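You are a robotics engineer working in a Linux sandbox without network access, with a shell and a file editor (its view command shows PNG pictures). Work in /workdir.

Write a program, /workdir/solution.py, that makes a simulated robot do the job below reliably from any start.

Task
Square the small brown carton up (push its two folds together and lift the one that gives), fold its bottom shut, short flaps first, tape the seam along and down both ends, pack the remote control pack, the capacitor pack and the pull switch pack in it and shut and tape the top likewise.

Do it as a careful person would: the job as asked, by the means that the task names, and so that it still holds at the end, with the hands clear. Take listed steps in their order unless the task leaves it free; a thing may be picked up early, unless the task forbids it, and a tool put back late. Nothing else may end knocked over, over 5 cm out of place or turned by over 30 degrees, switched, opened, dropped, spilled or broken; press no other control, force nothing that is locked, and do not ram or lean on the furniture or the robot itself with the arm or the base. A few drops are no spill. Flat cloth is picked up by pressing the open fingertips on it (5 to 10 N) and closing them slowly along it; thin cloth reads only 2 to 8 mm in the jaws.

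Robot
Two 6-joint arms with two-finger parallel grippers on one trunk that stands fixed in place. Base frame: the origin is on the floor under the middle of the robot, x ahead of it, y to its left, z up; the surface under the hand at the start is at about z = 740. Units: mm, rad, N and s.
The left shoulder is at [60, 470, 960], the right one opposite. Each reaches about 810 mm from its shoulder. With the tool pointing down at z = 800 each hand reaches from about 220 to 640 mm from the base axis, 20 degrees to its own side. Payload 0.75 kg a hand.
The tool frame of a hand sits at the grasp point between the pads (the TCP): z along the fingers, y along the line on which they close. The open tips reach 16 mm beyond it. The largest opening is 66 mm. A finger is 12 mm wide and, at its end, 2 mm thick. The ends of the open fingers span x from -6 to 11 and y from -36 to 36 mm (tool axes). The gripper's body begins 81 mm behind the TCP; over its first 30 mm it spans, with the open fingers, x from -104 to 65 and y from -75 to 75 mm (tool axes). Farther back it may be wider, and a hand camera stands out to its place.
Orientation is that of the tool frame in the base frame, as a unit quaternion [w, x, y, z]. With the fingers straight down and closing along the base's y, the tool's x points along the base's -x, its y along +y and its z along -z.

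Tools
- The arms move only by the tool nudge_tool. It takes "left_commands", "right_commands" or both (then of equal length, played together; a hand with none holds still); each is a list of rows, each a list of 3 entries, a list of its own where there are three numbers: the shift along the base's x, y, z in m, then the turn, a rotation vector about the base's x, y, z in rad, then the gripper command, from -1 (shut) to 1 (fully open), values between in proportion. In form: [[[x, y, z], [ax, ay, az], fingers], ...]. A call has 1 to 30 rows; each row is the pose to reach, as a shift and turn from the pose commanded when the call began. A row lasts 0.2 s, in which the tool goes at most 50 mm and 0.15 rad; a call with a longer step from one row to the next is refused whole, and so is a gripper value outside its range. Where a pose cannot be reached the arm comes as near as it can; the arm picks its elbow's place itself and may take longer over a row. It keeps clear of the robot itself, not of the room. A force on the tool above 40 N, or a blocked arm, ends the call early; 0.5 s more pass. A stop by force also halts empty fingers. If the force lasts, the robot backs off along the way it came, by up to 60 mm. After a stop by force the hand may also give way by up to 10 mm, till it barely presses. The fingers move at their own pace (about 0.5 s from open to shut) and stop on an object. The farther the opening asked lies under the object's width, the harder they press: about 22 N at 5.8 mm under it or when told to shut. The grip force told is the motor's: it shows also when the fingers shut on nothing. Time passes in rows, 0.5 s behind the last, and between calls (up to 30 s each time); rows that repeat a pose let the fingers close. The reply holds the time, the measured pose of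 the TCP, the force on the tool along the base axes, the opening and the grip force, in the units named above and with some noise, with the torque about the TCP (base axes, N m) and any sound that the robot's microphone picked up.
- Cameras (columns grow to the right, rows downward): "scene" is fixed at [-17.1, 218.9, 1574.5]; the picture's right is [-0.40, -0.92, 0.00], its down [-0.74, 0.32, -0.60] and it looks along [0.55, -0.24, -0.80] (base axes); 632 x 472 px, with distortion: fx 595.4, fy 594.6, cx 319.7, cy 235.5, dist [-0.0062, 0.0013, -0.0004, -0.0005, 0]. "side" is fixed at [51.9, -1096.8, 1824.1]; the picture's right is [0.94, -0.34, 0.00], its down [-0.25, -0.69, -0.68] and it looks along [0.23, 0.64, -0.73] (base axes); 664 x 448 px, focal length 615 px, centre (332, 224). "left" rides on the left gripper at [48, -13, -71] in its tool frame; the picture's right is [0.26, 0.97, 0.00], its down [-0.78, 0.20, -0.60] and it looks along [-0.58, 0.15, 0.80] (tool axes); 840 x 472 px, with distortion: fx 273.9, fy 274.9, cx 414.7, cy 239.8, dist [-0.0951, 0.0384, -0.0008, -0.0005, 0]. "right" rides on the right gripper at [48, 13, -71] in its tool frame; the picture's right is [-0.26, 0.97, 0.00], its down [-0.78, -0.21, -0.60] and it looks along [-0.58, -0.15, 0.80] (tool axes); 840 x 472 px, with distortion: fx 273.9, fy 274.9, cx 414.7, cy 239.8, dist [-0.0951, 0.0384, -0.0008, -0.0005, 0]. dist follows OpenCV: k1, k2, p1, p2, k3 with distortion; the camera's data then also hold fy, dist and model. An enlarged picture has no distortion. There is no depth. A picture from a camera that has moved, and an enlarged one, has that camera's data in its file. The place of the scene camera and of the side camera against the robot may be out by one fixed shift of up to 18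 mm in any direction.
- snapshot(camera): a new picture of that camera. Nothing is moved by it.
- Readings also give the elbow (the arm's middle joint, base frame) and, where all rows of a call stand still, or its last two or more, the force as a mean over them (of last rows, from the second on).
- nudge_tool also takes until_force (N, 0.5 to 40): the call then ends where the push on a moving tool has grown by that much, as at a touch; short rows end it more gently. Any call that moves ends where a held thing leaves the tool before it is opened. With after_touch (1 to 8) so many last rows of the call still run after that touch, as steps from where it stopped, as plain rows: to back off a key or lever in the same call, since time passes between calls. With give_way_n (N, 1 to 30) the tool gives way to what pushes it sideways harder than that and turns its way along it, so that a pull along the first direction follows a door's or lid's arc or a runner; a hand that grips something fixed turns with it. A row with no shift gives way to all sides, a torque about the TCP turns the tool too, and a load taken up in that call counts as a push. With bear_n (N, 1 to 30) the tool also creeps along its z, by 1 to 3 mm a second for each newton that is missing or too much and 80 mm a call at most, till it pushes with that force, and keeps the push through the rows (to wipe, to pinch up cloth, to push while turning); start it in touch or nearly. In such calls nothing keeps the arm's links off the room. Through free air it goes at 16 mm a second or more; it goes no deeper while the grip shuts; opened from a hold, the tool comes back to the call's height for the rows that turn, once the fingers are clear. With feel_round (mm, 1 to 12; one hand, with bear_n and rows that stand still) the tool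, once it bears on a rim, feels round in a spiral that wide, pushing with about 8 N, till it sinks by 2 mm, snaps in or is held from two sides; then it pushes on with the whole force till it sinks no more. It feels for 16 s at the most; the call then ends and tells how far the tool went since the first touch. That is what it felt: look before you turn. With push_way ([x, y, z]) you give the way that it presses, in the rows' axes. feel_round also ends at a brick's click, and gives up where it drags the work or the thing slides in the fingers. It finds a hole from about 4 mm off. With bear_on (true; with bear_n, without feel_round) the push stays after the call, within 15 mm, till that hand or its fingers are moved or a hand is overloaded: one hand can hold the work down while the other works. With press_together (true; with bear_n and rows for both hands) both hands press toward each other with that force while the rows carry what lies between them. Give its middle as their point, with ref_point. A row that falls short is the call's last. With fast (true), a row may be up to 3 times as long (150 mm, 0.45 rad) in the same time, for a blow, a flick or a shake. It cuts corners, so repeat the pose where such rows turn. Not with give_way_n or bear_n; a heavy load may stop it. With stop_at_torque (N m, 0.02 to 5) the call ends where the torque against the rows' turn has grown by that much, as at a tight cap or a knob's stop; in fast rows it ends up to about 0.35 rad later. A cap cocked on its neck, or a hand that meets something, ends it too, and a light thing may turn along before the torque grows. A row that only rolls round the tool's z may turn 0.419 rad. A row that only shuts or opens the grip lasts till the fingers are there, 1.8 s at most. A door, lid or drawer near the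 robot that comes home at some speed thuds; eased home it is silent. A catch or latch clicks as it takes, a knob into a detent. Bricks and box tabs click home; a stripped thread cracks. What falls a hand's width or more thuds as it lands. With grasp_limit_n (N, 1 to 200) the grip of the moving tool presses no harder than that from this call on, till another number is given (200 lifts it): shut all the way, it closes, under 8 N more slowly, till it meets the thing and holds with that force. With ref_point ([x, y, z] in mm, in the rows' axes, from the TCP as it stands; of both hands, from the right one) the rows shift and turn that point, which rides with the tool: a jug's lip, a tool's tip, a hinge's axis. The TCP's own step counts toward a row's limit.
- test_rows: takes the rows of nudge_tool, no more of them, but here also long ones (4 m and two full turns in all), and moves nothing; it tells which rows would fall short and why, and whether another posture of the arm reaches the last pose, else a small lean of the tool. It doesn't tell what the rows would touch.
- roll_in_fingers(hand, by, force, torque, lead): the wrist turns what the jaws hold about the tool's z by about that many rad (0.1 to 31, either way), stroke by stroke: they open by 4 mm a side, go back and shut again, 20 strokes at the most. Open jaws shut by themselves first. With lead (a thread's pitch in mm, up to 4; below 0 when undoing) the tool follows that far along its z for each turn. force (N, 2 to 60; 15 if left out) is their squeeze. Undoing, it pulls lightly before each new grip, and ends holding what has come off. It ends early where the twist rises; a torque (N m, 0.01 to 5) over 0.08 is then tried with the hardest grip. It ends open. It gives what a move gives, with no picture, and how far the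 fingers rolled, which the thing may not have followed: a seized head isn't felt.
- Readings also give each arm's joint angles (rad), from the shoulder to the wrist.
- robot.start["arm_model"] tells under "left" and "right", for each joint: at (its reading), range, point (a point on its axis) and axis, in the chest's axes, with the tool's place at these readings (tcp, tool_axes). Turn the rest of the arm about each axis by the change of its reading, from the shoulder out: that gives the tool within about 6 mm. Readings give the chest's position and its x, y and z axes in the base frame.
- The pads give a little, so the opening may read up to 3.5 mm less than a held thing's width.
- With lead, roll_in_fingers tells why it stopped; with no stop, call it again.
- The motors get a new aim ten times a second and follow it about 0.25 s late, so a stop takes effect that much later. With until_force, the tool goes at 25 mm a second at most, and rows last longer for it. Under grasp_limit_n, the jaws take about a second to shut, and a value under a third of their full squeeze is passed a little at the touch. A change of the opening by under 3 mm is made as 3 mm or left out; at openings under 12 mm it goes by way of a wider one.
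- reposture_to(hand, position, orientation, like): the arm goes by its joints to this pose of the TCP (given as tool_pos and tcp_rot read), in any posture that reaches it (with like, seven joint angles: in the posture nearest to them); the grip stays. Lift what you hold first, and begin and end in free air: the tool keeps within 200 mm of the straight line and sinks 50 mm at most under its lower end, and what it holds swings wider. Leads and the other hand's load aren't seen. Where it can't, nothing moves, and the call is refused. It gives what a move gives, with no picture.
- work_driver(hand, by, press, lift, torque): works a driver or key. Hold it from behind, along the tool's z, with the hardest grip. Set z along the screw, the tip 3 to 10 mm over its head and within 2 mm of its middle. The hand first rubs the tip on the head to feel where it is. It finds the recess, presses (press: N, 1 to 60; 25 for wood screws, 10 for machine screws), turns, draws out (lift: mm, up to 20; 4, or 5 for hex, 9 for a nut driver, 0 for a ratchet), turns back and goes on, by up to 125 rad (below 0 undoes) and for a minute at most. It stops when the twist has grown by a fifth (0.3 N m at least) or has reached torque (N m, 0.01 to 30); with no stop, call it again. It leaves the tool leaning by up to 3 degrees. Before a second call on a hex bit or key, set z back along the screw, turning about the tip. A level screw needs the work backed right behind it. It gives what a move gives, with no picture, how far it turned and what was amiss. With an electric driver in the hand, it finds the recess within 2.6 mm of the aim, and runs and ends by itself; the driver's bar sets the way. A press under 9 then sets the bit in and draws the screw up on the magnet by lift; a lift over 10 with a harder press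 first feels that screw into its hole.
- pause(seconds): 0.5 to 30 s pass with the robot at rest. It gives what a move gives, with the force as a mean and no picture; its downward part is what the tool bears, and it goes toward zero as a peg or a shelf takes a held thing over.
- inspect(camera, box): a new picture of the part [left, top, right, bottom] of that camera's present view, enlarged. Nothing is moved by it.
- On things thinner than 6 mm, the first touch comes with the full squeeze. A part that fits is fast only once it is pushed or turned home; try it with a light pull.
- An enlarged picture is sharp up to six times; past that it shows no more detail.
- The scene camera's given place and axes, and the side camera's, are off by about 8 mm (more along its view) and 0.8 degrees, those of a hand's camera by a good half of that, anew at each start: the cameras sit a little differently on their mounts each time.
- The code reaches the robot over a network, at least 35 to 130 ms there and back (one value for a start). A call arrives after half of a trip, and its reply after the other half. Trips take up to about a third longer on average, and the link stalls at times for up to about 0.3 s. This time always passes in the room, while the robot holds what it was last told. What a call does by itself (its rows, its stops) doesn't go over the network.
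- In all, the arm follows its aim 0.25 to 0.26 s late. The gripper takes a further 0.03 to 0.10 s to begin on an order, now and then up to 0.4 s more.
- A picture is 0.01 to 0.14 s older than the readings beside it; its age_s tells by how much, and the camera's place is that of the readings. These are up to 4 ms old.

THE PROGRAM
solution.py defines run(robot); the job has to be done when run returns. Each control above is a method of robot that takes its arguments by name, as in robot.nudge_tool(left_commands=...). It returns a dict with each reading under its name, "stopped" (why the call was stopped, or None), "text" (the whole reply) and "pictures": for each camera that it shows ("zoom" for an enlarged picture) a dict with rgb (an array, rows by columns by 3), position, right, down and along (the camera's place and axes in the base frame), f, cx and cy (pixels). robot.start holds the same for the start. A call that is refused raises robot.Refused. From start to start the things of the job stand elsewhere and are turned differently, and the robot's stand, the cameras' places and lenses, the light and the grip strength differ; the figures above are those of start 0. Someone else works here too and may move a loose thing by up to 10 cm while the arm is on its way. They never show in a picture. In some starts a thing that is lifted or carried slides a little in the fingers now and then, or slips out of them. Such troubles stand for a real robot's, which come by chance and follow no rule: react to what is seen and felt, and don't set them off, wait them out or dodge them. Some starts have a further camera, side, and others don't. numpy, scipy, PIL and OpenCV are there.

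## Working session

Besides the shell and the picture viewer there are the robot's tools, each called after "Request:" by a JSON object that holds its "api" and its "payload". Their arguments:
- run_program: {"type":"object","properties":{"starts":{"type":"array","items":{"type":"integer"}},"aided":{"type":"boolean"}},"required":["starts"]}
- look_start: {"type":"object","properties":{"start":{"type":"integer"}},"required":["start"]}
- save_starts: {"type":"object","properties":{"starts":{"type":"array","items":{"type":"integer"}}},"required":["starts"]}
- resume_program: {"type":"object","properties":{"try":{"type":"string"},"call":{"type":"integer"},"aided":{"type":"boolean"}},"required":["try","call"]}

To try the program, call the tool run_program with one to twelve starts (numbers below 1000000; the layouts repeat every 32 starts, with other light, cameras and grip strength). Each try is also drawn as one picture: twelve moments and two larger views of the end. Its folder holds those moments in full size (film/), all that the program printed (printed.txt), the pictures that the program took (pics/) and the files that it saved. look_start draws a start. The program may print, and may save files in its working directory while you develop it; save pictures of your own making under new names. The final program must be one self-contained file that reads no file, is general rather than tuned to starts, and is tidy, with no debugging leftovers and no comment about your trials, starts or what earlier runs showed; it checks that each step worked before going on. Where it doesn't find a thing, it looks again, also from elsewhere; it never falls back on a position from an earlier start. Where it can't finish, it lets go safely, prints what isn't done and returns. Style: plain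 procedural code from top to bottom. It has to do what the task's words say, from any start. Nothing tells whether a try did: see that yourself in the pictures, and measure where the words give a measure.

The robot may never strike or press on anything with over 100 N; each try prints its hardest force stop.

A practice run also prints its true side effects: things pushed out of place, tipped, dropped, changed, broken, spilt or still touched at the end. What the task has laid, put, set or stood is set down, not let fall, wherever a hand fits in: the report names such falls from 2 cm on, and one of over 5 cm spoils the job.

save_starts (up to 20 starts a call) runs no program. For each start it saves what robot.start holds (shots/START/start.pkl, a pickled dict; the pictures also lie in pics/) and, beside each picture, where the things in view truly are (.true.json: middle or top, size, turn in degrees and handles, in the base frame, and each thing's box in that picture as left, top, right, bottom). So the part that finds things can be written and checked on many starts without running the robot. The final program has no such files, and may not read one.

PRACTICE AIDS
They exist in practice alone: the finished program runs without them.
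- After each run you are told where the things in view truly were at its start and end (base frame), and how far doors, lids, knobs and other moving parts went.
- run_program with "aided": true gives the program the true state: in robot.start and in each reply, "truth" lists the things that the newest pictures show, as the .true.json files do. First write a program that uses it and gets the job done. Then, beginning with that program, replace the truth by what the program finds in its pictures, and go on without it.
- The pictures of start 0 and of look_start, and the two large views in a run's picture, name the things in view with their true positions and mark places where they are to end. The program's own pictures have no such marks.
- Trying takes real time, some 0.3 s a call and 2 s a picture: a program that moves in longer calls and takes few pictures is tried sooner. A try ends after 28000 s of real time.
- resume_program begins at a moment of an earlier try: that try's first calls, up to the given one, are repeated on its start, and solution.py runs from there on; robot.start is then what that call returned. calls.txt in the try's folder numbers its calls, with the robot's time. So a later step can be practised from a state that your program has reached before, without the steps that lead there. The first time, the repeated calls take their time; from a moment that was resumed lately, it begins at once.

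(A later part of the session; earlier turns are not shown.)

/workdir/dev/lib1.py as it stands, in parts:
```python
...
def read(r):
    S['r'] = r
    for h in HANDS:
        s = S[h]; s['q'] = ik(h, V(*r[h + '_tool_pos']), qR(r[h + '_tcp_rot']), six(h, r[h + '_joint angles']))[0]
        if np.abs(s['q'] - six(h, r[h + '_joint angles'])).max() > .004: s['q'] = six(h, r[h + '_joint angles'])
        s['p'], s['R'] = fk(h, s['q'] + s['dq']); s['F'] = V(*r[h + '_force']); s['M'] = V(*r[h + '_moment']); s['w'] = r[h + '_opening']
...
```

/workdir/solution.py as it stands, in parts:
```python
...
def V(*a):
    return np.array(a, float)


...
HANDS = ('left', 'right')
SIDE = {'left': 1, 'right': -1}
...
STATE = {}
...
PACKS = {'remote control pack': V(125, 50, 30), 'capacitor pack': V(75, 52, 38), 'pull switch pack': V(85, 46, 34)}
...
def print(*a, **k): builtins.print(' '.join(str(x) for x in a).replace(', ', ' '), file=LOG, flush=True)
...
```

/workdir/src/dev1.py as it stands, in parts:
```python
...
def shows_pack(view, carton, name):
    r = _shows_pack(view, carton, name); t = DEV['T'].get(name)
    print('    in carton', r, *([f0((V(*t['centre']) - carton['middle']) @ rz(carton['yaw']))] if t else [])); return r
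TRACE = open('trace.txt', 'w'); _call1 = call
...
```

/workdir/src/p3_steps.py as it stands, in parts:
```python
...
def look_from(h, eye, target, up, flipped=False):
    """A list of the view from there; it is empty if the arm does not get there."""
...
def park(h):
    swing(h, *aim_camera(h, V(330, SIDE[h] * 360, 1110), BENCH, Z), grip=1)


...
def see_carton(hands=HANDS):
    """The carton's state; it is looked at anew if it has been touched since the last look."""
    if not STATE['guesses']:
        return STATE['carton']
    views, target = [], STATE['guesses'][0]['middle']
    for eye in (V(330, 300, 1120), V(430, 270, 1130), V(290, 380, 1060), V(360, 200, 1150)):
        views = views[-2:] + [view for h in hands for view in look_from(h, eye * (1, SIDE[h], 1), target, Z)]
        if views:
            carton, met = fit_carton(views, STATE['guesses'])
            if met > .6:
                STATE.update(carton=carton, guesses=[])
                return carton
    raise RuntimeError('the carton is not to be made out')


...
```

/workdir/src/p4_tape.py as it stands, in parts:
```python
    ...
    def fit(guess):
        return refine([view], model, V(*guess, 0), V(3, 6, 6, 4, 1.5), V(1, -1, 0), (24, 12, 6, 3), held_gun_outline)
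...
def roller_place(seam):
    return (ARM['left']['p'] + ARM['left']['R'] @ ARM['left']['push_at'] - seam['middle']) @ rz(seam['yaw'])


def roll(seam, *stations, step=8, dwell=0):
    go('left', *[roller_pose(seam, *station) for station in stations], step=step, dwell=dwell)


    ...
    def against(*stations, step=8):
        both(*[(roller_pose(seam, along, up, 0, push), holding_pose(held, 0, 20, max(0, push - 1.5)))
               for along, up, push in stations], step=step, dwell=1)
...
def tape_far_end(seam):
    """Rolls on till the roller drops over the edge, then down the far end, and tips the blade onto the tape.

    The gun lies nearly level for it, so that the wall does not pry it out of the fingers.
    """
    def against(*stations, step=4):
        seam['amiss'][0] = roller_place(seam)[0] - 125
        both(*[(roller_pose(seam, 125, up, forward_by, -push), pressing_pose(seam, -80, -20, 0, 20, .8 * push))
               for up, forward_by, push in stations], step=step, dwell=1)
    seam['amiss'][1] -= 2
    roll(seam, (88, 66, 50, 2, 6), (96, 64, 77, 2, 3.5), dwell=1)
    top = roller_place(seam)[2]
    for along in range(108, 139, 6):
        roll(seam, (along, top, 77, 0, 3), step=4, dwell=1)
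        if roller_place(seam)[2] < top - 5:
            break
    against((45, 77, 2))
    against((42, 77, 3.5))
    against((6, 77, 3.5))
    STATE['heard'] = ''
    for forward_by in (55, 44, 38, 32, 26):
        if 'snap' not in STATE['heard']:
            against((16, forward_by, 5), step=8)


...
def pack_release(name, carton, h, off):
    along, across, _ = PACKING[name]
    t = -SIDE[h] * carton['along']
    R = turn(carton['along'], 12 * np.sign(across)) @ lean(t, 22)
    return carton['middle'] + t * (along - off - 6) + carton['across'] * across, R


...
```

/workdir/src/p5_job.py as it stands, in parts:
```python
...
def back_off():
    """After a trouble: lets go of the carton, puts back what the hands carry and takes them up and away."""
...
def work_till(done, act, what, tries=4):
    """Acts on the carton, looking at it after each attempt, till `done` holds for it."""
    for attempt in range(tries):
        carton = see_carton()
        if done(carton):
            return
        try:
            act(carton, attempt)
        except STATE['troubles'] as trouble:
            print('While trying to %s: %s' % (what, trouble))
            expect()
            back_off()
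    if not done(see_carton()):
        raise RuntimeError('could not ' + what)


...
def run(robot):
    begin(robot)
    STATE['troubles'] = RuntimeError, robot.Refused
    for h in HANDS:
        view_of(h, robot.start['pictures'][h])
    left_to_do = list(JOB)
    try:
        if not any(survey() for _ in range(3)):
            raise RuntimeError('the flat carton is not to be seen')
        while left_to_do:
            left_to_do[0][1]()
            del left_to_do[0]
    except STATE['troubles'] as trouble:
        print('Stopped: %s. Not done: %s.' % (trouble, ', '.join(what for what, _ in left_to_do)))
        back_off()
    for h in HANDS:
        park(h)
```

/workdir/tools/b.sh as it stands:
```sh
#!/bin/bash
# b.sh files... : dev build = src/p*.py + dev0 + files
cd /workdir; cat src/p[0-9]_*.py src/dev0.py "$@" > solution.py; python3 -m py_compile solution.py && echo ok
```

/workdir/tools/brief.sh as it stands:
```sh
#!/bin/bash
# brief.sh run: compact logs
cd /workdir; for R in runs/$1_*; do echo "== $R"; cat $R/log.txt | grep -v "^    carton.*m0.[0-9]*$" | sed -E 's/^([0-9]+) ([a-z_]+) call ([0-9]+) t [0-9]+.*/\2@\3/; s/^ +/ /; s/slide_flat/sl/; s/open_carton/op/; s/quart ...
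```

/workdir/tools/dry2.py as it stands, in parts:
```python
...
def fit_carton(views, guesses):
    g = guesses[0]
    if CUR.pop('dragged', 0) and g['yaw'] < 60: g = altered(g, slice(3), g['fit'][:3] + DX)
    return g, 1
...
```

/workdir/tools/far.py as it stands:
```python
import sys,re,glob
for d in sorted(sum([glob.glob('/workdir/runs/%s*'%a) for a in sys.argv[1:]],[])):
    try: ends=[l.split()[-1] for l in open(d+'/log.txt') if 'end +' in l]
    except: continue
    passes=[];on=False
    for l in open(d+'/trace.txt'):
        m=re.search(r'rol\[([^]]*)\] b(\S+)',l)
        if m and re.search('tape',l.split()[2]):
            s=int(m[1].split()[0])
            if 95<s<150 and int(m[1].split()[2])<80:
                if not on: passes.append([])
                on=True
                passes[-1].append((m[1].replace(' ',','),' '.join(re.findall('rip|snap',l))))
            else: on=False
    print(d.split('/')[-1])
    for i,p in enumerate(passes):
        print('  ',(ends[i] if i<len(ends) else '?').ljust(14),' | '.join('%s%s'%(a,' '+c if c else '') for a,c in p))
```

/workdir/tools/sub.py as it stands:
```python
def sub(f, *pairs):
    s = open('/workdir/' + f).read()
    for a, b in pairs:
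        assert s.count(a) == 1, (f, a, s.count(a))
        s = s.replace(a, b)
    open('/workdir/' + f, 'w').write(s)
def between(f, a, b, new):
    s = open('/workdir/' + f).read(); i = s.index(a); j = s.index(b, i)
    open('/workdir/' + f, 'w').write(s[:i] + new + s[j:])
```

```bash
cd /workdir; cat > /tmp/e.py <<'E'
exec(open('/workdir/tools/sub.py').read())
sub('src/p4_tape.py',
("""        roll(seam, (along, top, 77, 0, 3), step=4, dwell=1)
        if roller_place(seam)[2] < top - 5:
            break
    against((45, 77, 2))
    against((42, 77, 3.5))
    against((6, 77, 3.5))
""","""        roll(seam, (along, top - (along - 108) / 3, 77, 0, 3), step=4, dwell=1)
        if roller_place(seam)[2] < top - 9:
            break
    against((46, 77, 3))
    against((44, 77, 5))
    against((6, 77, 5))
"""),
("""    return carton['middle'] + t * (along - off - 6) + carton['across'] * across, R
""","""    return carton['middle'] + t * (along - off - 6) + carton['across'] * across + Z * .75 * (PACKS[name][2] - 38), R
"""))
sub('src/p3_steps.py',
("""    views, target = [], STATE['guesses'][0]['middle']
    for eye in (V(330, 300, 1120), V(430, 270, 1130), V(290, 380, 1060), V(360, 200, 1150)):
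        views = views[-2:] + [view for h in hands for view in look_from(h, eye * (1, SIDE[h], 1), target, Z)]
        if views:
            carton, met = fit_carton(views, STATE['guesses'])
            if met > .6:
                STATE.update(carton=carton, guesses=[])
                return carton
    raise RuntimeError('the carton is not to be made out')
""","""    views, fits, target = [], [], STATE['guesses'][0]['middle']
    for eye, enough in (((330, 300, 1120), .6), ((430, 270, 1130), .6), ((290, 380, 1060), .55), ((360, 200, 1150), .48)):
        views = views[-2:] + [view for h in hands for view in look_from(h, V(1, SIDE[h], 1) * eye, target, Z)]
        if views:
            fits.append(fit_carton(views, STATE['guesses']))
            carton, met = max(fits, key=lambda fit: fit[1])
            if met > enough:
                STATE.update(carton=carton, guesses=[])
                return carton
    raise RuntimeError('the carton is not to be made out')
"""))
sub('src/p5_job.py',
("""    except STATE['troubles'] as trouble:
        print('Stopped: %s. Not done: %s.' % (trouble, ', '.join(what for what, _ in left_to_do)))
        back_off()
    for h in HANDS:
        park(h)""","""    except Exception as trouble:
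        print('Stopped: %s. Not done: %s.' % (trouble, ', '.join(what for what, _ in left_to_do)))
    for attempt in range(3):
        try:
            if left_to_do or attempt:
                back_off()
            for h in HANDS:
                park(h)
            return
        except STATE['troubles'] as trouble:
            print('While taking the hands away: %s' % trouble)"""),
("STATE['troubles'] = RuntimeError, robot.Refused","STATE['troubles'] = RuntimeError, ValueError, robot.Refused"))
E
python3 /tmp/e.py
cat src/p[0-9]_*.py > solution.py; python3 -m py_compile solution.py; timeout 300 python3 tools/dry2.py 0 1 run_tape pack | tail -30 | cut -c1-200
```

```text
0 time 859 pics 52 turn  tape None  T[333  20  41] [362 -40]4.0r37/13/12/10 [362 -40]12.0r22/0/0/12 [362 -40]12.0r22/0/0/-20 T[354   0  42]
1 time 885 pics 54 turn  tape None  T[333  20  41] [300  10]11.0r22/7/0/10 [300  10]12.0r22/0/0/12 [300  10]12.0r22/0/0/-20 T[354   0  42]
tape_along:250 < run_tape:291                gap 23@0
pack:394 < pack_it:109                       tab 4@0
pack:396 < pack_it:109                       tab 4@0
```

```bash
cd /workdir; tools/b.sh src/dev1.py
```

```text
ok
```

Request:
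{"api": "run_program", "payload": {"starts": [36,40,41,42,44,48], "aided": true}}

```text
start 36: the program ran to its end; ended at 921 s after 490 calls; force stops 1, the hardest at 41 N; side effects: none; picture: runs/087_start36/film.png
truly, at the start (base frame, mm): small brown carton middle [413.0, 74.0, 742.0], turned -87.0 degrees; remote control pack middle [602.0, -57.0, 755.0], turned -100.0 degrees; small brown carton inside top [368.0, 72.0, 818.0], turned -87.0 degrees; capacitor pack middle [609.0, -261.0, 759.0], turned -67.0 degrees; pull switch pack middle [466.0, -301.0, 757.0], turned -80.0 degrees; small brown carton left bottom flap middle [326.0, 104.0, 748.0], turned to 0.0 degrees (shut 90.0, open 0.0); small brown carton front bottom flap middle [324.0, 69.0, 742.0], turned to 0.0 degrees (shut 90.0, open 0.0); small brown carton left wall middle [411.0, 109.0, 748.0], turned to 2.0 degrees (shut 90.0, open 0.0); small brown carton left top flap middle [496.0, 114.0, 748.0], turned to 0.0 degrees (shut 90.0, open 0.0); red tape gun middle [409.0, 312.0, 769.0], turned 16.0 degrees; small brown carton front top flap middle [501.0, 79.0, 742.0], turned to 0.0 degrees (shut 90.0, open 0.0); small brown carton right bottom flap middle [338.0, -115.0, 744.0], turned to -0.0 degrees (shut 90.0, open 0.0); small brown carton back bottom flap middle [332.0, -81.0, 751.0], turned to 0.0 degrees (shut 90.0, open 0.0); small brown carton right wall middle [423.0, -111.0, 744.0], turned to 2.0 degrees (shut 90.0, open 0.0); small brown carton back wall middle [421.0, -76.0, 751.0], turned to 178.0 degrees (shut 90.0, open 0.0); small brown carton back top flap middle [510.0, -71.0, 751.0], turned to 0.0 degrees (shut 90.0, open 0.0)
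truly, at the end (base frame, mm): small brown carton middle [403.0, -57.0, 792.0], turned -140.0 degrees; remote control pack middle [391.0, -8.0, 762.0], turned -140.0 degrees; small brown carton inside top [353.0, 1.0, 748.0], turned -140.0 degrees; capacitor pack middle [374.0, 61.0, 766.0], turned -133.0 degrees; pull switch pack middle [299.0, 4.0, 764.0], turned -139.0 degrees; red tape gun middle [402.0, 312.0, 769.0], turned 16.0 degrees; small brown carton right top flap middle [296.0, -47.0, 839.0], turned to 90.0 degrees (shut 90.0, open 0.0); small brown carton left top flap middle [409.0, 48.0, 839.0], turned to 90.0 degrees (shut 90.0, open 0.0); small brown carton front top flap middle [378.0, -28.0, 843.0], turned to 90.3 degrees (shut 90.0, open 0.0); small brown carton back top flap middle [327.0, 30.0, 843.0], turned to 90.3 degrees (shut 90.0, open 0.0); small brown carton right wall middle [267.0, -72.0, 792.0], turned to 89.2 degrees (shut 90.0, open 0.0); small brown carton back wall middle [302.0, 59.0, 792.0], turned to 90.8 degrees (shut 90.0, open 0.0); small brown carton left wall middle [437.0, 73.0, 792.0], turned to 89.2 degrees (shut 90.0, open 0.0); small brown carton left bottom flap middle [409.0, 48.0, 745.0], turned to 89.7 degrees (shut 90.0, open 0.0); small brown carton back bottom flap middle [327.0, 30.0, 742.0], turned to 90.0 degrees (shut 90.0, open 0.0); small brown carton front bottom flap middle [378.0, -28.0, 742.0], turned to 90.0 degrees (shut 90.0, open 0.0)
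truly, parts that move: small brown carton left bottom flap turns from 90 (shut) to 0 (open) degrees: 0 at the start, -0.2 to 140.7 on the way, 89.7 at the end; small brown carton front bottom flap turns from 90 (shut) to 0 (open) degrees: 0 at the start, 0 to 90.4 on the way, 90 at the end; small brown carton left wall turns from 90 (shut) to 0 (open) degrees: 2 at the start, 2 to 135 on the way, 89.2 at the end; small brown carton left top flap turns from 90 (shut) to 0 (open) degrees: 0 at the start, -4.4 to 134.5 on the way, 90 at the end; small brown carton front top flap turns from 90 (shut) to 0 (open) degrees: 0 at the start, -131.6 to 90.3 on the way, 90.3 at the end; small brown carton right bottom flap turns from 90 (shut) to 0 (open) degrees: -0 at the start, -3.4 to 140.6 on the way, 89.7 at the end; small brown carton back bottom flap turns from 90 (shut) to 0 (open) degrees: 0 at the start, 0 to 90.4 on the way, 90 at the end; small brown carton right wall turns from 90 (shut) to 0 (open) degrees: 2 at the start, 2 to 135 on the way, 89.2 at the end

start 40: the program ran to its end; ended at 980 s after 497 calls; force stops 0; side effects: none; picture: runs/087_start40/film.png
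truly, at the start (base frame, mm): remote control pack middle [571.0, -67.0, 755.0], turned -87.0 degrees; small brown carton inside top [373.0, 69.0, 818.0], turned -98.0 degrees; capacitor pack middle [565.0, -237.0, 759.0], turned -79.0 degrees; pull switch pack middle [446.0, -291.0, 757.0], turned -82.0 degrees; small brown carton back bottom flap middle [308.0, -73.0, 751.0], turned to 0.0 degrees (shut 90.0, open 0.0); small brown carton right bottom flap middle [307.0, -108.0, 744.0], turned to -0.0 degrees (shut 90.0, open 0.0); small brown carton left bottom flap middle [337.0, 110.0, 748.0], turned to 0.0 degrees (shut 90.0, open 0.0); small brown carton back wall middle [396.0, -85.0, 751.0], turned to 178.0 degrees (shut 90.0, open 0.0); small brown carton right wall middle [391.0, -120.0, 744.0], turned to 2.0 degrees (shut 90.0, open 0.0); small brown carton front bottom flap middle [329.0, 75.0, 742.0], turned to 0.0 degrees (shut 90.0, open 0.0); small brown carton left wall middle [422.0, 98.0, 748.0], turned to 2.0 degrees (shut 90.0, open 0.0); small brown carton right top flap middle [476.0, -132.0, 744.0], turned to -0.0 degrees (shut 90.0, open 0.0); small brown carton back top flap middle [484.0, -97.0, 751.0], turned to 0.0 degrees (shut 90.0, open 0.0); small brown carton left top flap middle [506.0, 86.0, 748.0], turned to 0.0 degrees (shut 90.0, open 0.0); red tape gun middle [424.0, 331.0, 769.0], turned 0.0 degrees; small brown carton front top flap middle [505.0, 51.0, 742.0], turned to 0.0 degrees (shut 90.0, open 0.0)
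truly, at the end (base frame, mm): small brown carton middle [419.0, -56.0, 792.0], turned -133.0 degrees; remote control pack middle [400.0, -6.0, 762.0], turned -130.0 degrees; small brown carton inside top [362.0, -4.0, 748.0], turned -133.0 degrees; capacitor pack middle [379.0, 63.0, 766.0], turned -132.0 degrees; pull switch pack middle [312.0, -3.0, 764.0], turned -132.0 degrees; red tape gun middle [427.0, 328.0, 769.0], turned 0.0 degrees; small brown carton right top flap middle [311.0, -58.0, 839.0], turned to 90.0 degrees (shut 90.0, open 0.0); small brown carton left top flap middle [412.0, 49.0, 839.0], turned to 90.0 degrees (shut 90.0, open 0.0); small brown carton right wall middle [285.0, -86.0, 792.0], turned to 89.0 degrees (shut 90.0, open 0.0); small brown carton back top flap middle [332.0, 21.0, 843.0], turned to 90.3 degrees (shut 90.0, open 0.0); small brown carton left wall middle [437.0, 78.0, 792.0], turned to 89.0 degrees (shut 90.0, open 0.0); small brown carton front top flap middle [391.0, -30.0, 843.0], turned to 90.3 degrees (shut 90.0, open 0.0); small brown carton back wall middle [304.0, 47.0, 792.0], turned to 91.0 degrees (shut 90.0, open 0.0); small brown carton right bottom flap middle [311.0, -58.0, 745.0], turned to 89.7 degrees (shut 90.0, open 0.0); small brown carton left bottom flap middle [412.0, 49.0, 745.0], turned to 89.7 degrees (shut 90.0, open 0.0); small brown carton back bottom flap middle [332.0, 21.0, 742.0], turned to 90.0 degrees (shut 90.0, open 0.0)
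truly, parts that move: small brown carton back bottom flap turns from 90 (shut) to 0 (open) degrees: 0 at the start, 0 to 90.3 on the way, 90 at the end; small brown carton right bottom flap turns from 90 (shut) to 0 (open) degrees: -0 at the start, -3.8 to 141.1 on the way, 89.7 at the end; small brown carton left bottom flap turns from 90 (shut) to 0 (open) degrees: 0 at the start, 0 to 141.1 on the way, 89.7 at the end; small brown carton back wall turns from 90 (shut) to 0 (open) degrees: 178 at the start, 45 to 178 on the way, 91 at the end; small brown carton right wall turns from 90 (shut) to 0 (open) degrees: 2 at the start, 2 to 135 on the way, 89 at the end; small brown carton front bottom flap turns from 90 (shut) to 0 (open) degrees: 0 at the start, 0 to 90.3 on the way, 90 at the end; small brown carton left wall turns from 90 (shut) to 0 (open) degrees: 2 at the start, 2 to 135 on the way, 89 at the end; small brown carton right top flap turns from 90 (shut) to 0 (open) degrees: -0 at the start, -4.4 to 138.8 on the way, 90 at the end

start 41: the program ran to its end; ended at 917 s after 480 calls; force stops 0; side effects: none; picture: runs/087_start41/film.png
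truly, at the start (base frame, mm): small brown carton middle [325.0, 57.0, 742.0], turned -99.0 degrees; remote control pack middle [562.0, -74.0, 755.0], turned -103.0 degrees; small brown carton inside top [281.0, 63.0, 818.0], turned -99.0 degrees; capacitor pack middle [568.0, -217.0, 759.0], turned -89.0 degrees; pull switch pack middle [481.0, -212.0, 757.0], turned -90.0 degrees; small brown carton right top flap middle [381.0, -139.0, 744.0], turned to -0.0 degrees (shut 90.0, open 0.0); small brown carton back top flap middle [390.0, -105.0, 751.0], turned to 0.0 degrees (shut 90.0, open 0.0); small brown carton left wall middle [331.0, 91.0, 748.0], turned to 2.0 degrees (shut 90.0, open 0.0); small brown carton right wall middle [297.0, -127.0, 744.0], turned to 2.0 degrees (shut 90.0, open 0.0); small brown carton back wall middle [303.0, -92.0, 751.0], turned to 178.0 degrees (shut 90.0, open 0.0); small brown carton left bottom flap middle [247.0, 104.0, 748.0], turned to 0.0 degrees (shut 90.0, open 0.0); small brown carton left top flap middle [415.0, 78.0, 748.0], turned to 0.0 degrees (shut 90.0, open 0.0); small brown carton front bottom flap middle [238.0, 70.0, 742.0], turned to 0.0 degrees (shut 90.0, open 0.0); small brown carton front top flap middle [413.0, 43.0, 742.0], turned to 0.0 degrees (shut 90.0, open 0.0); small brown carton right bottom flap middle [213.0, -113.0, 744.0], turned to -0.0 degrees (shut 90.0, open 0.0); small brown carton back bottom flap middle [215.0, -78.0, 751.0], turned to 0.0 degrees (shut 90.0, open 0.0)
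truly, at the end (base frame, mm): small brown carton middle [401.0, -55.0, 792.0], turned -138.0 degrees; remote control pack middle [391.0, -7.0, 762.0], turned -131.0 degrees; small brown carton inside top [350.0, 2.0, 748.0], turned -138.0 degrees; capacitor pack middle [370.0, 64.0, 766.0], turned -135.0 degrees; pull switch pack middle [298.0, 7.0, 764.0], turned -139.0 degrees; red tape gun middle [399.0, 352.0, 769.0], turned 19.0 degrees; small brown carton right top flap middle [294.0, -47.0, 839.0], turned to 90.0 degrees (shut 90.0, open 0.0); small brown carton left top flap middle [404.0, 50.0, 839.0], turned to 90.0 degrees (shut 90.0, open 0.0); small brown carton back top flap middle [322.0, 29.0, 843.0], turned to 90.3 degrees (shut 90.0, open 0.0); small brown carton right wall middle [265.0, -73.0, 792.0], turned to 89.1 degrees (shut 90.0, open 0.0); small brown carton front top flap middle [375.0, -27.0, 843.0], turned to 90.3 degrees (shut 90.0, open 0.0); small brown carton left wall middle [432.0, 76.0, 792.0], turned to 89.1 degrees (shut 90.0, open 0.0); small brown carton back wall middle [297.0, 58.0, 792.0], turned to 90.9 degrees (shut 90.0, open 0.0); small brown carton left bottom flap middle [404.0, 50.0, 745.0], turned to 89.7 degrees (shut 90.0, open 0.0); small brown carton back bottom flap middle [322.0, 29.0, 742.0], turned to 90.0 degrees (shut 90.0, open 0.0); small brown carton front bottom flap middle [375.0, -27.0, 742.0], turned to 90.0 degrees (shut 90.0, open 0.0)
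truly, parts that move: small brown carton right top flap turns from 90 (shut) to 0 (open) degrees: -0 at the start, -4.3 to 138.7 on the way, 90 at the end; small brown carton back top flap turns from 90 (shut) to 0 (open) degrees: 0 at the start, -129.6 to 90.5 on the way, 90.3 at the end; small brown carton left wall turns from 90 (shut) to 0 (open) degrees: 2 at the start, 2 to 135 on the way, 89.1 at the end; small brown carton right wall turns from 90 (shut) to 0 (open) degrees: 2 at the start, 2 to 135 on the way, 89.1 at the end; small brown carton back wall turns from 90 (shut) to 0 (open) degrees: 178 at the start, 45 to 178 on the way, 90.9 at the end; small brown carton left bottom flap turns from 90 (shut) to 0 (open) degrees: 0 at the start, -0.2 to 141.1 on the way, 89.7 at the end; small brown carton left top flap turns from 90 (shut) to 0 (open) degrees: 0 at the start, -3.8 to 134.5 on the way, 90 at the end; small brown carton front bottom flap turns from 90 (shut) to 0 (open) degrees: 0 at the start, 0 to 90.4 on the way, 90 at the end

start 42: the program ran to its end; ended at 1410 s after 743 calls; force stops 0; side effects: none; picture: runs/087_start42/film.png
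truly, at the start (base frame, mm): small brown carton middle [329.0, 128.0, 742.0], turned -81.0 degrees; remote control pack middle [557.0, 46.0, 755.0], turned -95.0 degrees; small brown carton inside top [285.0, 120.0, 818.0], turned -81.0 degrees; capacitor pack middle [559.0, -139.0, 759.0], turned -79.0 degrees; pull switch pack middle [468.0, -195.0, 757.0], turned -74.0 degrees; small brown carton back wall middle [352.0, -20.0, 751.0], turned to 178.0 degrees (shut 90.0, open 0.0); small brown carton back bottom flap middle [265.0, -35.0, 751.0], turned to 0.0 degrees (shut 90.0, open 0.0); small brown carton back top flap middle [440.0, -6.0, 751.0], turned to 0.0 degrees (shut 90.0, open 0.0); small brown carton left wall middle [323.0, 162.0, 748.0], turned to 2.0 degrees (shut 90.0, open 0.0); small brown carton left top flap middle [407.0, 176.0, 748.0], turned to 0.0 degrees (shut 90.0, open 0.0); small brown carton front top flap middle [416.0, 142.0, 742.0], turned to 0.0 degrees (shut 90.0, open 0.0); small brown carton left bottom flap middle [239.0, 149.0, 748.0], turned to 0.0 degrees (shut 90.0, open 0.0); red tape gun middle [403.0, 417.0, 769.0], turned 19.0 degrees; small brown carton front bottom flap middle [241.0, 113.0, 742.0], turned to 0.0 degrees (shut 90.0, open 0.0)
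truly, at the end (base frame, mm): small brown carton middle [407.0, -56.0, 792.0], turned -138.0 degrees; remote control pack middle [357.0, -38.0, 762.0], turned -142.0 degrees; small brown carton inside top [355.0, 0.0, 748.0], turned -138.0 degrees; capacitor pack middle [374.0, 61.0, 766.0], turned -136.0 degrees; pull switch pack middle [304.0, 5.0, 764.0], turned -137.0 degrees; red tape gun middle [402.0, 415.0, 769.0], turned 19.0 degrees; small brown carton right top flap middle [300.0, -49.0, 839.0], turned to 90.0 degrees (shut 90.0, open 0.0); small brown carton left top flap middle [409.0, 49.0, 839.0], turned to 90.0 degrees (shut 90.0, open 0.0); small brown carton right wall middle [272.0, -75.0, 792.0], turned to 89.2 degrees (shut 90.0, open 0.0); small brown carton back top flap middle [328.0, 28.0, 843.0], turned to 90.3 degrees (shut 90.0, open 0.0); small brown carton front top flap middle [381.0, -28.0, 843.0], turned to 90.3 degrees (shut 90.0, open 0.0); small brown carton back wall middle [302.0, 56.0, 792.0], turned to 90.8 degrees (shut 90.0, open 0.0); small brown carton left wall middle [437.0, 75.0, 792.0], turned to 89.2 degrees (shut 90.0, open 0.0); small brown carton left bottom flap middle [409.0, 49.0, 745.0], turned to 89.7 degrees (shut 90.0, open 0.0); blue plug middle [604.0, -408.0, 746.0], turned 179.0 degrees; small brown carton back bottom flap middle [328.0, 28.0, 742.0], turned to 90.0 degrees (shut 90.0, open 0.0)
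truly, parts that move: small brown carton back wall turns from 90 (shut) to 0 (open) degrees: 178 at the start, 45 to 178 on the way, 90.8 at the end; small brown carton back bottom flap turns from 90 (shut) to 0 (open) degrees: 0 at the start, -1.9 to 90.4 on the way, 90 at the end; small brown carton back top flap turns from 90 (shut) to 0 (open) degrees: 0 at the start, -128.7 to 90.4 on the way, 90.3 at the end; small brown carton left wall turns from 90 (shut) to 0 (open) degrees: 2 at the start, 2 to 135 on the way, 89.2 at the end; small brown carton left top flap turns from 90 (shut) to 0 (open) degrees: 0 at the start, -3.7 to 134.5 on the way, 90 at the end; small brown carton front top flap turns from 90 (shut) to 0 (open) degrees: 0 at the start, -134.6 to 90.3 on the way, 90.3 at the end; small brown carton left bottom flap turns from 90 (shut) to 0 (open) degrees: 0 at the start, -5.8 to 141.2 on the way, 89.7 at the end; small brown carton front bottom flap turns from 90 (shut) to 0 (open) degrees: 0 at the start, -1.5 to 90.4 on the way, 90 at the end

start 44: the program ran to its end; ended at 906 s after 482 calls; force stops 0; side effects: none; picture: runs/087_start44/film.png
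truly, at the start (base frame, mm): small brown carton middle [414.0, 132.0, 742.0], turned -106.0 degrees; remote control pack middle [558.0, -71.0, 755.0], turned -90.0 degrees; small brown carton inside top [372.0, 144.0, 818.0], turned -106.0 degrees; capacitor pack middle [596.0, -249.0, 759.0], turned -61.0 degrees; pull switch pack middle [483.0, -245.0, 757.0], turned -115.0 degrees; small brown carton left bottom flap middle [343.0, 189.0, 748.0], turned to 0.0 degrees (shut 90.0, open 0.0); small brown carton left wall middle [424.0, 165.0, 748.0], turned to 2.0 degrees (shut 90.0, open 0.0); small brown carton front bottom flap middle [329.0, 156.0, 742.0], turned to 0.0 degrees (shut 90.0, open 0.0); small brown carton left top flap middle [506.0, 142.0, 748.0], turned to 0.0 degrees (shut 90.0, open 0.0); red tape gun middle [419.0, 377.0, 769.0], turned 11.0 degrees; small brown carton front top flap middle [500.0, 107.0, 742.0], turned to 0.0 degrees (shut 90.0, open 0.0); small brown carton back bottom flap middle [287.0, 12.0, 751.0], turned to 0.0 degrees (shut 90.0, open 0.0); small brown carton back wall middle [373.0, -12.0, 751.0], turned to 178.0 degrees (shut 90.0, open 0.0); small brown carton right bottom flap middle [281.0, -22.0, 744.0], turned to -0.0 degrees (shut 90.0, open 0.0); small brown carton right wall middle [363.0, -46.0, 744.0], turned to 2.0 degrees (shut 90.0, open 0.0); small brown carton back top flap middle [458.0, -37.0, 751.0], turned to 0.0 degrees (shut 90.0, open 0.0)
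truly, at the end (base frame, mm): small brown carton middle [392.0, -49.0, 792.0], turned -139.0 degrees; remote control pack middle [380.0, 0.0, 762.0], turned -139.0 degrees; small brown carton inside top [341.0, 8.0, 748.0], turned -139.0 degrees; capacitor pack middle [362.0, 73.0, 766.0], turned -133.0 degrees; pull switch pack middle [285.0, 11.0, 764.0], turned -139.0 degrees; red tape gun middle [419.0, 376.0, 769.0], turned 11.0 degrees; small brown carton right top flap middle [285.0, -40.0, 839.0], turned to 90.0 degrees (shut 90.0, open 0.0); small brown carton left top flap middle [396.0, 56.0, 839.0], turned to 90.0 degrees (shut 90.0, open 0.0); small brown carton back top flap middle [314.0, 36.0, 843.0], turned to 90.3 degrees (shut 90.0, open 0.0); small brown carton front top flap middle [367.0, -21.0, 843.0], turned to 90.3 degrees (shut 90.0, open 0.0); small brown carton right wall middle [256.0, -66.0, 792.0], turned to 89.1 degrees (shut 90.0, open 0.0); small brown carton left wall middle [424.0, 82.0, 792.0], turned to 89.1 degrees (shut 90.0, open 0.0); small brown carton back wall middle [289.0, 65.0, 792.0], turned to 90.9 degrees (shut 90.0, open 0.0); small brown carton left bottom flap middle [396.0, 56.0, 745.0], turned to 89.7 degrees (shut 90.0, open 0.0); small brown carton back bottom flap middle [314.0, 36.0, 742.0], turned to 90.0 degrees (shut 90.0, open 0.0); small brown carton front bottom flap middle [367.0, -21.0, 742.0], turned to 90.0 degrees (shut 90.0, open 0.0)
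truly, parts that move: small brown carton left bottom flap turns from 90 (shut) to 0 (open) degrees: 0 at the start, -0.6 to 140.8 on the way, 89.7 at the end; small brown carton left wall turns from 90 (shut) to 0 (open) degrees: 2 at the start, 2 to 135 on the way, 89.1 at the end; small brown carton front bottom flap turns from 90 (shut) to 0 (open) degrees: 0 at the start, 0 to 90.4 on the way, 90 at the end; small brown carton left top flap turns from 90 (shut) to 0 (open) degrees: 0 at the start, -3.4 to 134.4 on the way, 90 at the end; small brown carton front top flap turns from 90 (shut) to 0 (open) degrees: 0 at the start, -135.1 to 90.4 on the way, 90.3 at the end; small brown carton back bottom flap turns from 90 (shut) to 0 (open) degrees: 0 at the start, 0 to 90.4 on the way, 90 at the end; small brown carton back wall turns from 90 (shut) to 0 (open) degrees: 178 at the start, 45 to 178 on the way, 90.9 at the end; small brown carton right bottom flap turns from 90 (shut) to 0 (open) degrees: -0 at the start, -0 to 140.9 on the way, 89.7 at the end

start 48: the program ran to its end; ended at 1151 s after 605 calls; force stops 0; side effects: none; picture: runs/087_start48/film.png
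truly, at the start (base frame, mm): small brown carton middle [346.0, 141.0, 742.0], turned -90.0 degrees; remote control pack middle [588.0, 17.0, 755.0], turned -82.0 degrees; small brown carton inside top [301.0, 141.0, 818.0], turned -90.0 degrees; capacitor pack middle [578.0, -189.0, 759.0], turned -88.0 degrees; pull switch pack middle [507.0, -140.0, 757.0], turned -91.0 degrees; small brown carton right wall middle [346.0, -44.0, 744.0], turned to 2.0 degrees (shut 90.0, open 0.0); small brown carton back wall middle [346.0, -9.0, 751.0], turned to 178.0 degrees (shut 90.0, open 0.0); small brown carton right bottom flap middle [261.0, -44.0, 744.0], turned to -0.0 degrees (shut 90.0, open 0.0); small brown carton left wall middle [345.0, 176.0, 748.0], turned to 2.0 degrees (shut 90.0, open 0.0); small brown carton back bottom flap middle [257.0, -9.0, 751.0], turned to 0.0 degrees (shut 90.0, open 0.0); small brown carton right top flap middle [431.0, -44.0, 744.0], turned to -0.0 degrees (shut 90.0, open 0.0); small brown carton left top flap middle [430.0, 176.0, 748.0], turned to 0.0 degrees (shut 90.0, open 0.0); small brown carton left bottom flap middle [261.0, 176.0, 748.0], turned to 0.0 degrees (shut 90.0, open 0.0); small brown carton back top flap middle [435.0, -9.0, 751.0], turned to 0.0 degrees (shut 90.0, open 0.0); small brown carton front top flap middle [434.0, 141.0, 742.0], turned to 0.0 degrees (shut 90.0, open 0.0); small brown carton front bottom flap middle [257.0, 141.0, 742.0], turned to 0.0 degrees (shut 90.0, open 0.0)
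truly, at the end (base frame, mm): small brown carton middle [398.0, -55.0, 792.0], turned -139.0 degrees; remote control pack middle [351.0, -37.0, 762.0], turned -141.0 degrees; small brown carton inside top [347.0, 3.0, 748.0], turned -139.0 degrees; capacitor pack middle [368.0, 63.0, 766.0], turned -138.0 degrees; pull switch pack middle [297.0, 8.0, 764.0], turned -140.0 degrees; red tape gun middle [424.0, 441.0, 769.0], turned 13.0 degrees; small brown carton right top flap middle [291.0, -46.0, 839.0], turned to 90.0 degrees (shut 90.0, open 0.0); small brown carton left top flap middle [402.0, 50.0, 839.0], turned to 90.0 degrees (shut 90.0, open 0.0); small brown carton back top flap middle [320.0, 30.0, 843.0], turned to 90.3 degrees (shut 90.0, open 0.0); small brown carton front top flap middle [373.0, -26.0, 843.0], turned to 90.3 degrees (shut 90.0, open 0.0); small brown carton right wall middle [262.0, -72.0, 792.0], turned to 89.1 degrees (shut 90.0, open 0.0); small brown carton left wall middle [430.0, 76.0, 792.0], turned to 89.1 degrees (shut 90.0, open 0.0); small brown carton back wall middle [295.0, 59.0, 792.0], turned to 90.9 degrees (shut 90.0, open 0.0); small brown carton right bottom flap middle [291.0, -46.0, 745.0], turned to 89.7 degrees (shut 90.0, open 0.0); small brown carton left bottom flap middle [402.0, 50.0, 745.0], turned to 89.7 degrees (shut 90.0, open 0.0); blue plug middle [604.0, -408.0, 746.0], turned 179.0 degrees
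truly, parts that move: small brown carton right wall turns from 90 (shut) to 0 (open) degrees: 2 at the start, 2 to 135 on the way, 89.1 at the end; small brown carton back wall turns from 90 (shut) to 0 (open) degrees: 178 at the start, 45 to 178 on the way, 90.9 at the end; small brown carton right bottom flap turns from 90 (shut) to 0 (open) degrees: -0 at the start, -2.9 to 141.1 on the way, 89.7 at the end; small brown carton left wall turns from 90 (shut) to 0 (open) degrees: 2 at the start, 2 to 135 on the way, 89.1 at the end; small brown carton back bottom flap turns from 90 (shut) to 0 (open) degrees: 0 at the start, 0 to 90.4 on the way, 90 at the end; small brown carton right top flap turns from 90 (shut) to 0 (open) degrees: -0 at the start, -4.8 to 138.7 on the way, 90 at the end; small brown carton left top flap turns from 90 (shut) to 0 (open) degrees: 0 at the start, -4.8 to 134.4 on the way, 90 at the end; small brown carton left bottom flap turns from 90 (shut) to 0 (open) degrees: 0 at the start, -2.3 to 140.6 on the way, 89.7 at the end
```

```bash
cd /workdir; W=2200 tools/brief.sh 087 | sed -E 's/ gun [0-9]+ \[[^]]*\] off \[[^]]*\]//g; s/ in carton//g'; python3 tools/far.py 087
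```

```text
== runs/087_start36
survey [415 -2 93] gauge [-1.8 -0.5 0.1] edge 189 [-1 0 0 0] [-1 2 0 0] [1 0 1 0] [1 1 -1 0] sl@38 op@52 q@74 drag@91 sh@109 lo@126 tk@139  tp@155  pb@179  seam 11  end + ###########...  end - ############.. shove@197 q@205 q@222 drag@239 sp@255 drag@271 pack@288  True [23 -32 -30] pack@310  True [57 30 -26] pack@332  STOP 339 stopped in row 1 (right hand): the force on the tool passed its limit at 41 N (the readings are from While trying to pack the pull switch pack: an arm was stopped: stopped in row 1 (right hand): the force on the tool passed its limit at 41 N (the readings are from after the stop); the commanded pose is now the measured one back_off@341 pack@351 pack@361  True [-37 33 -28] drag@382 sh@399 lo@416 tk@430  tp@446  pb@469  seam 11  end + ##############  end - ############## END call 489 t 921 real 1098 

== runs/087_start40
survey [405 -11 82] gauge [-1.8 -0.2 0.5] edge 186 [-1 0 1 0] [-1 0 -2 0] [2 -1 -2 0] [0 1 1 0] sl@42 op@56 q@78 drag@94 sh@112 lo@128 tk@141  tp@158  pb@182  poor look [336 18 41 90 86 89 89 90] 0.5  poor look [335 19 41 89 85 90 83 90] 0.58  seam 11  end + ###########...  end - ###########... shove@209 q@218  poor look [330 8 85 94 87 90 89 90] 0.42 q@237 drag@254 sp@271 drag@287 pack@305  True [25 -31 -30] pack@327  True [61 30 -26] pack@349  True [-32 33 -28] drag@370 sh@387 sh@404 lo@421 tk@435  tp@451  pb@476  seam 11  end + ##############  end - ############## END call 496 t 980 real 1188 

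== runs/087_start41
survey [316 -18 81] gauge [1.6 -0.1 0.3] edge 192 [0 0 1 0] [1 2 -1 0] [3 0 0 0] [2 0 -1 0] sl@38 op@53 q@75 drag@92 sh@109 lo@126 tk@139  tp@154  pb@181  seam 11  end + #######.......  end - ############.. shove@199 q@208 q@226 sp@243 drag@259 pack@277  True [24 -28 -30] pack@298  True [56 33 -26] pack@320  STOP 329 stopped in row 5 (right hand): the held thing left the tool; the commanded pose is now the measured  While trying to pack the pull switch pack: an arm was stopped: stopped in row 5 (right hand): the held thing left the tool; the commanded pose is now the measured one back_off@331  False [-209 -190 -35]  False [-209 -190 -35] pack@350  True [-35 37 -28] drag@371 sh@389 lo@406 tk@420  tp@436  pb@459  seam 11  end + ##############  end - ############## END call 479 t 917 real 1119 

== runs/087_start42
survey [344 53 99] gauge [3.7 -0.5 -0.1] edge 192 [1 2 1 0] [0 1 -1 0] [1 -1 0 0] [-1 -1 0 0] sl@38 op@53 q@75 drag@92 sh@109 lo@126 tk@139  tp@156  pb@180  poor look [331 24 40 90 83 90 81 90] 0.56  seam 11  end + ..............  end - ############.. lo@202 tk@215  tp@231  pb@256  seam 11  end + ..............  end - ############.. lo@274 tk@287  tp@303  pb@328  poor look [331 21 37 91 83 90 82 90] 0.53  seam 11  end + ..............  end - ############.. lo@350 tk@363  tp@380  pb@405  seam 11  end + ############..  end - ############.. shove@423  carton [353 -10 91 90 82 89 81 90] m0.92 | off [1 1 0 0 -8 -1 -9 0] dz 0 q@431 q@448 sp@465 drag@481 pack@498  True [-23 -25 -30] pack@519  True [55 36 -26] pack@541  True [-33 38 -28] drag@562 sh@580 lo@597 tk@611  tp@627  pb@652  seam 10  end + ........######  end - ############## lo@670 tk@683  tp@700  pb@723  seam 11  end + ##############  end - ############## END call 743 t 1410 real 1823 

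== runs/087_start44
survey [401 61 75] gauge [7.8 1.2 0.8] edge 201 [-6 0 1 0] [2 3 -1 0] [8 1 1 0] [5 0 1 0] sl@38 op@53 q@75 drag@92 sh@109 lo@125 tk@138  tp@155  pb@178  poor look [332 22 42 91 83 90 84 90] 0.6  seam 11  end + ############..  end - ############.. shove@200 q@208 q@225 sp@242 drag@258 pack@275  STOP 286 stopped in row 7 (right hand): the held thing left the tool; the commanded pose is now the measured  While trying to pack the remote control pack: an arm was stopped: stopped in row 7 (right hand): the held thing left the tool; the commanded pose is now the measured one back_off@288  False [-95 -236 -37]  False [-95 -236 -37] pack@307  True [23 -23 -30] pack@328  True [60 41 -26] pack@351  True [-39 45 -28] drag@371 sh@389 lo@405 tk@419  tp@435  pb@462  seam 11  end + ##############  end - ############## END call 482 t 906 real 1088 

== runs/087_start48
survey [351 66 90] gauge [4.8 0.1 -0.2] edge 195 [-1 -1 1 0] [0 1 -1 0] [1 -1 0 0] [1 -1 -1 0] sl@38 op@53 q@74 drag@91 sh@109 lo@126 tk@139  tp@154  pb@178  seam 10  end + ############..  end - ############.. shove@196 q@204 q@220 drag@237 sp@254 drag@270 pack@287  True [-22 -24 -30] pack@309  True [57 38 -26] pack@330  True [-33 39 -28] drag@351 sh@369 lo@386 tk@400  tp@416  pb@442  seam 9  end + ........######  end - ############## lo@460 tk@473  tp@488  pb@514  seam 10  end + ........######  end - ############## lo@532 tk@545  tp@562  pb@585  seam 10  end + ##############  end - ############## END call 605 t 1151 real 1522 

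087_start36
   ###########... 103,0,68 rip | 106,3,70 | 121,1,61 | 127,2,50 | 127,2,45 | 127,2,42 rip | 127,0,3 rip | 125,3,2 | 125,5,6 snap
   ############## 102,0,69 rip | 105,-1,68 | 120,1,61 | 127,3,50 | 128,0,45 | 127,-1,44 rip | 127,-4,5 rip rip | 124,2,6 snap rip
087_start40
   ###########... 102,-5,69 rip | 105,-4,69 | 118,-4,64 | 126,-5,56 | 126,-3,48 | 126,-3,44 rip | 127,-4,7 rip | 125,-1,10 | 124,-1,12 snap
   ############## 99,0,69 rip | 102,0,68 | 107,1,70 | 121,1,62 rip | 126,1,46 | 127,1,46 | 126,6,42 rip | 128,11,3 rip rip snap rip | 127,20,3 | 129,21,6 snap
087_start41
   #######....... 103,-4,68 rip | 108,-4,68 | 121,-3,61 | 125,-4,56 | 123,-6,60 | 118,-5,62 | 118,-6,65 | 115,-2,64 | 115,-3,64 | 114,-1,65 | 124,8,33 | 123,7,34 snap rip snap
   ############## 102,-5,68 rip | 107,-2,69 | 122,0,60 | 127,1,51 | 127,-3,45 | 127,-3,45 rip | 127,-4,5 rip | 124,-2,6 snap rip
087_start42
   .............. 101,-12,69 rip | 104,-16,70 | 116,-15,66 | 123,-14,59 | 129,-13,48 | 127,-12,47 | 128,6,28 | 129,14,-9 | 129,20,3 snap
   .............. 100,-16,70 | 104,-16,69 | 115,-17,67 | 124,-17,59 | 127,-16,52 | 127,-16,50 | 128,-3,37 | 129,7,-3 | 128,12,3 | 133,11,5 snap
   .............. 101,-2,70 rip | 106,-2,67 | 117,-2,65 | 123,-2,59 | 128,0,51 | 127,-1,49 | 128,7,39 | 128,18,-3 | 126,23,4 | 131,24,7 snap
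   ############.. 100,-9,69 rip | 105,-9,68 | 111,-7,68 | 121,-8,61 | 127,-10,53 | 127,-9,51 | 128,-8,45 rip | 127,-10,8 rip | 125,-8,5 | 124,-7,6 snap
   ........###### 99,-5,68 | 101,-4,69 | 106,-5,69 | 123,-5,60 | 128,-5,43 | 126,-6,43 | 127,9,30 | 129,17,-13 | 127,23,-3 | 131,23,0 snap
   ############## 102,-13,67 rip | 105,-12,70 | 121,-12,61 | 127,-12,50 | 126,-15,48 | 127,-13,43 rip | 127,-15,5 rip | 124,-10,1 snap rip
087_start44
   ############.. 108,-11,69 | 119,-10,64 | 124,-9,58 | 124,-9,59 | 125,-9,57 | 125,-5,10 rip rip | 124,-3,13 | 123,-6,16 | 125,-6,17 snap
   ############## 103,-6,67 rip | 106,-5,68 | 120,-5,62 | 124,-5,57 | 124,-7,58 | 119,-5,62 | 120,-9,63 | 119,-9,62 | 117,-10,62 | 118,-11,61 | 117,-10,61 | 123,2,32 rip snap
087_start48
   ############.. 105,-3,67 rip | 111,-2,69 | 119,-2,63 | 126,-1,53 | 127,-4,52 rip | 126,-4,51 | 126,-3,12 rip rip | 124,-4,12 | 124,-5,12 snap
   ........###### 119,1,62 rip | 125,3,56 | 127,0,50 | 126,3,55 | 119,2,63 | 121,4,62 | 118,4,63 | 117,5,63 | 117,5,62 | 117,7,62 | 125,17,38 snap
   ........###### 111,1,68 rip | 120,-2,62 | 125,1,56 | 119,-1,63 | 119,-1,63 | 121,-1,62 | 118,2,64 | 118,3,63 | 118,5,62 | 124,18,38 | 124,19,39 snap
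   ############## 103,7,68 rip | 108,9,68 | 121,10,61 | 125,8,56 | 127,7,54 | 127,7,55 rip | 127,10,11 rip | 126,12,10 snap rip snap rip
```

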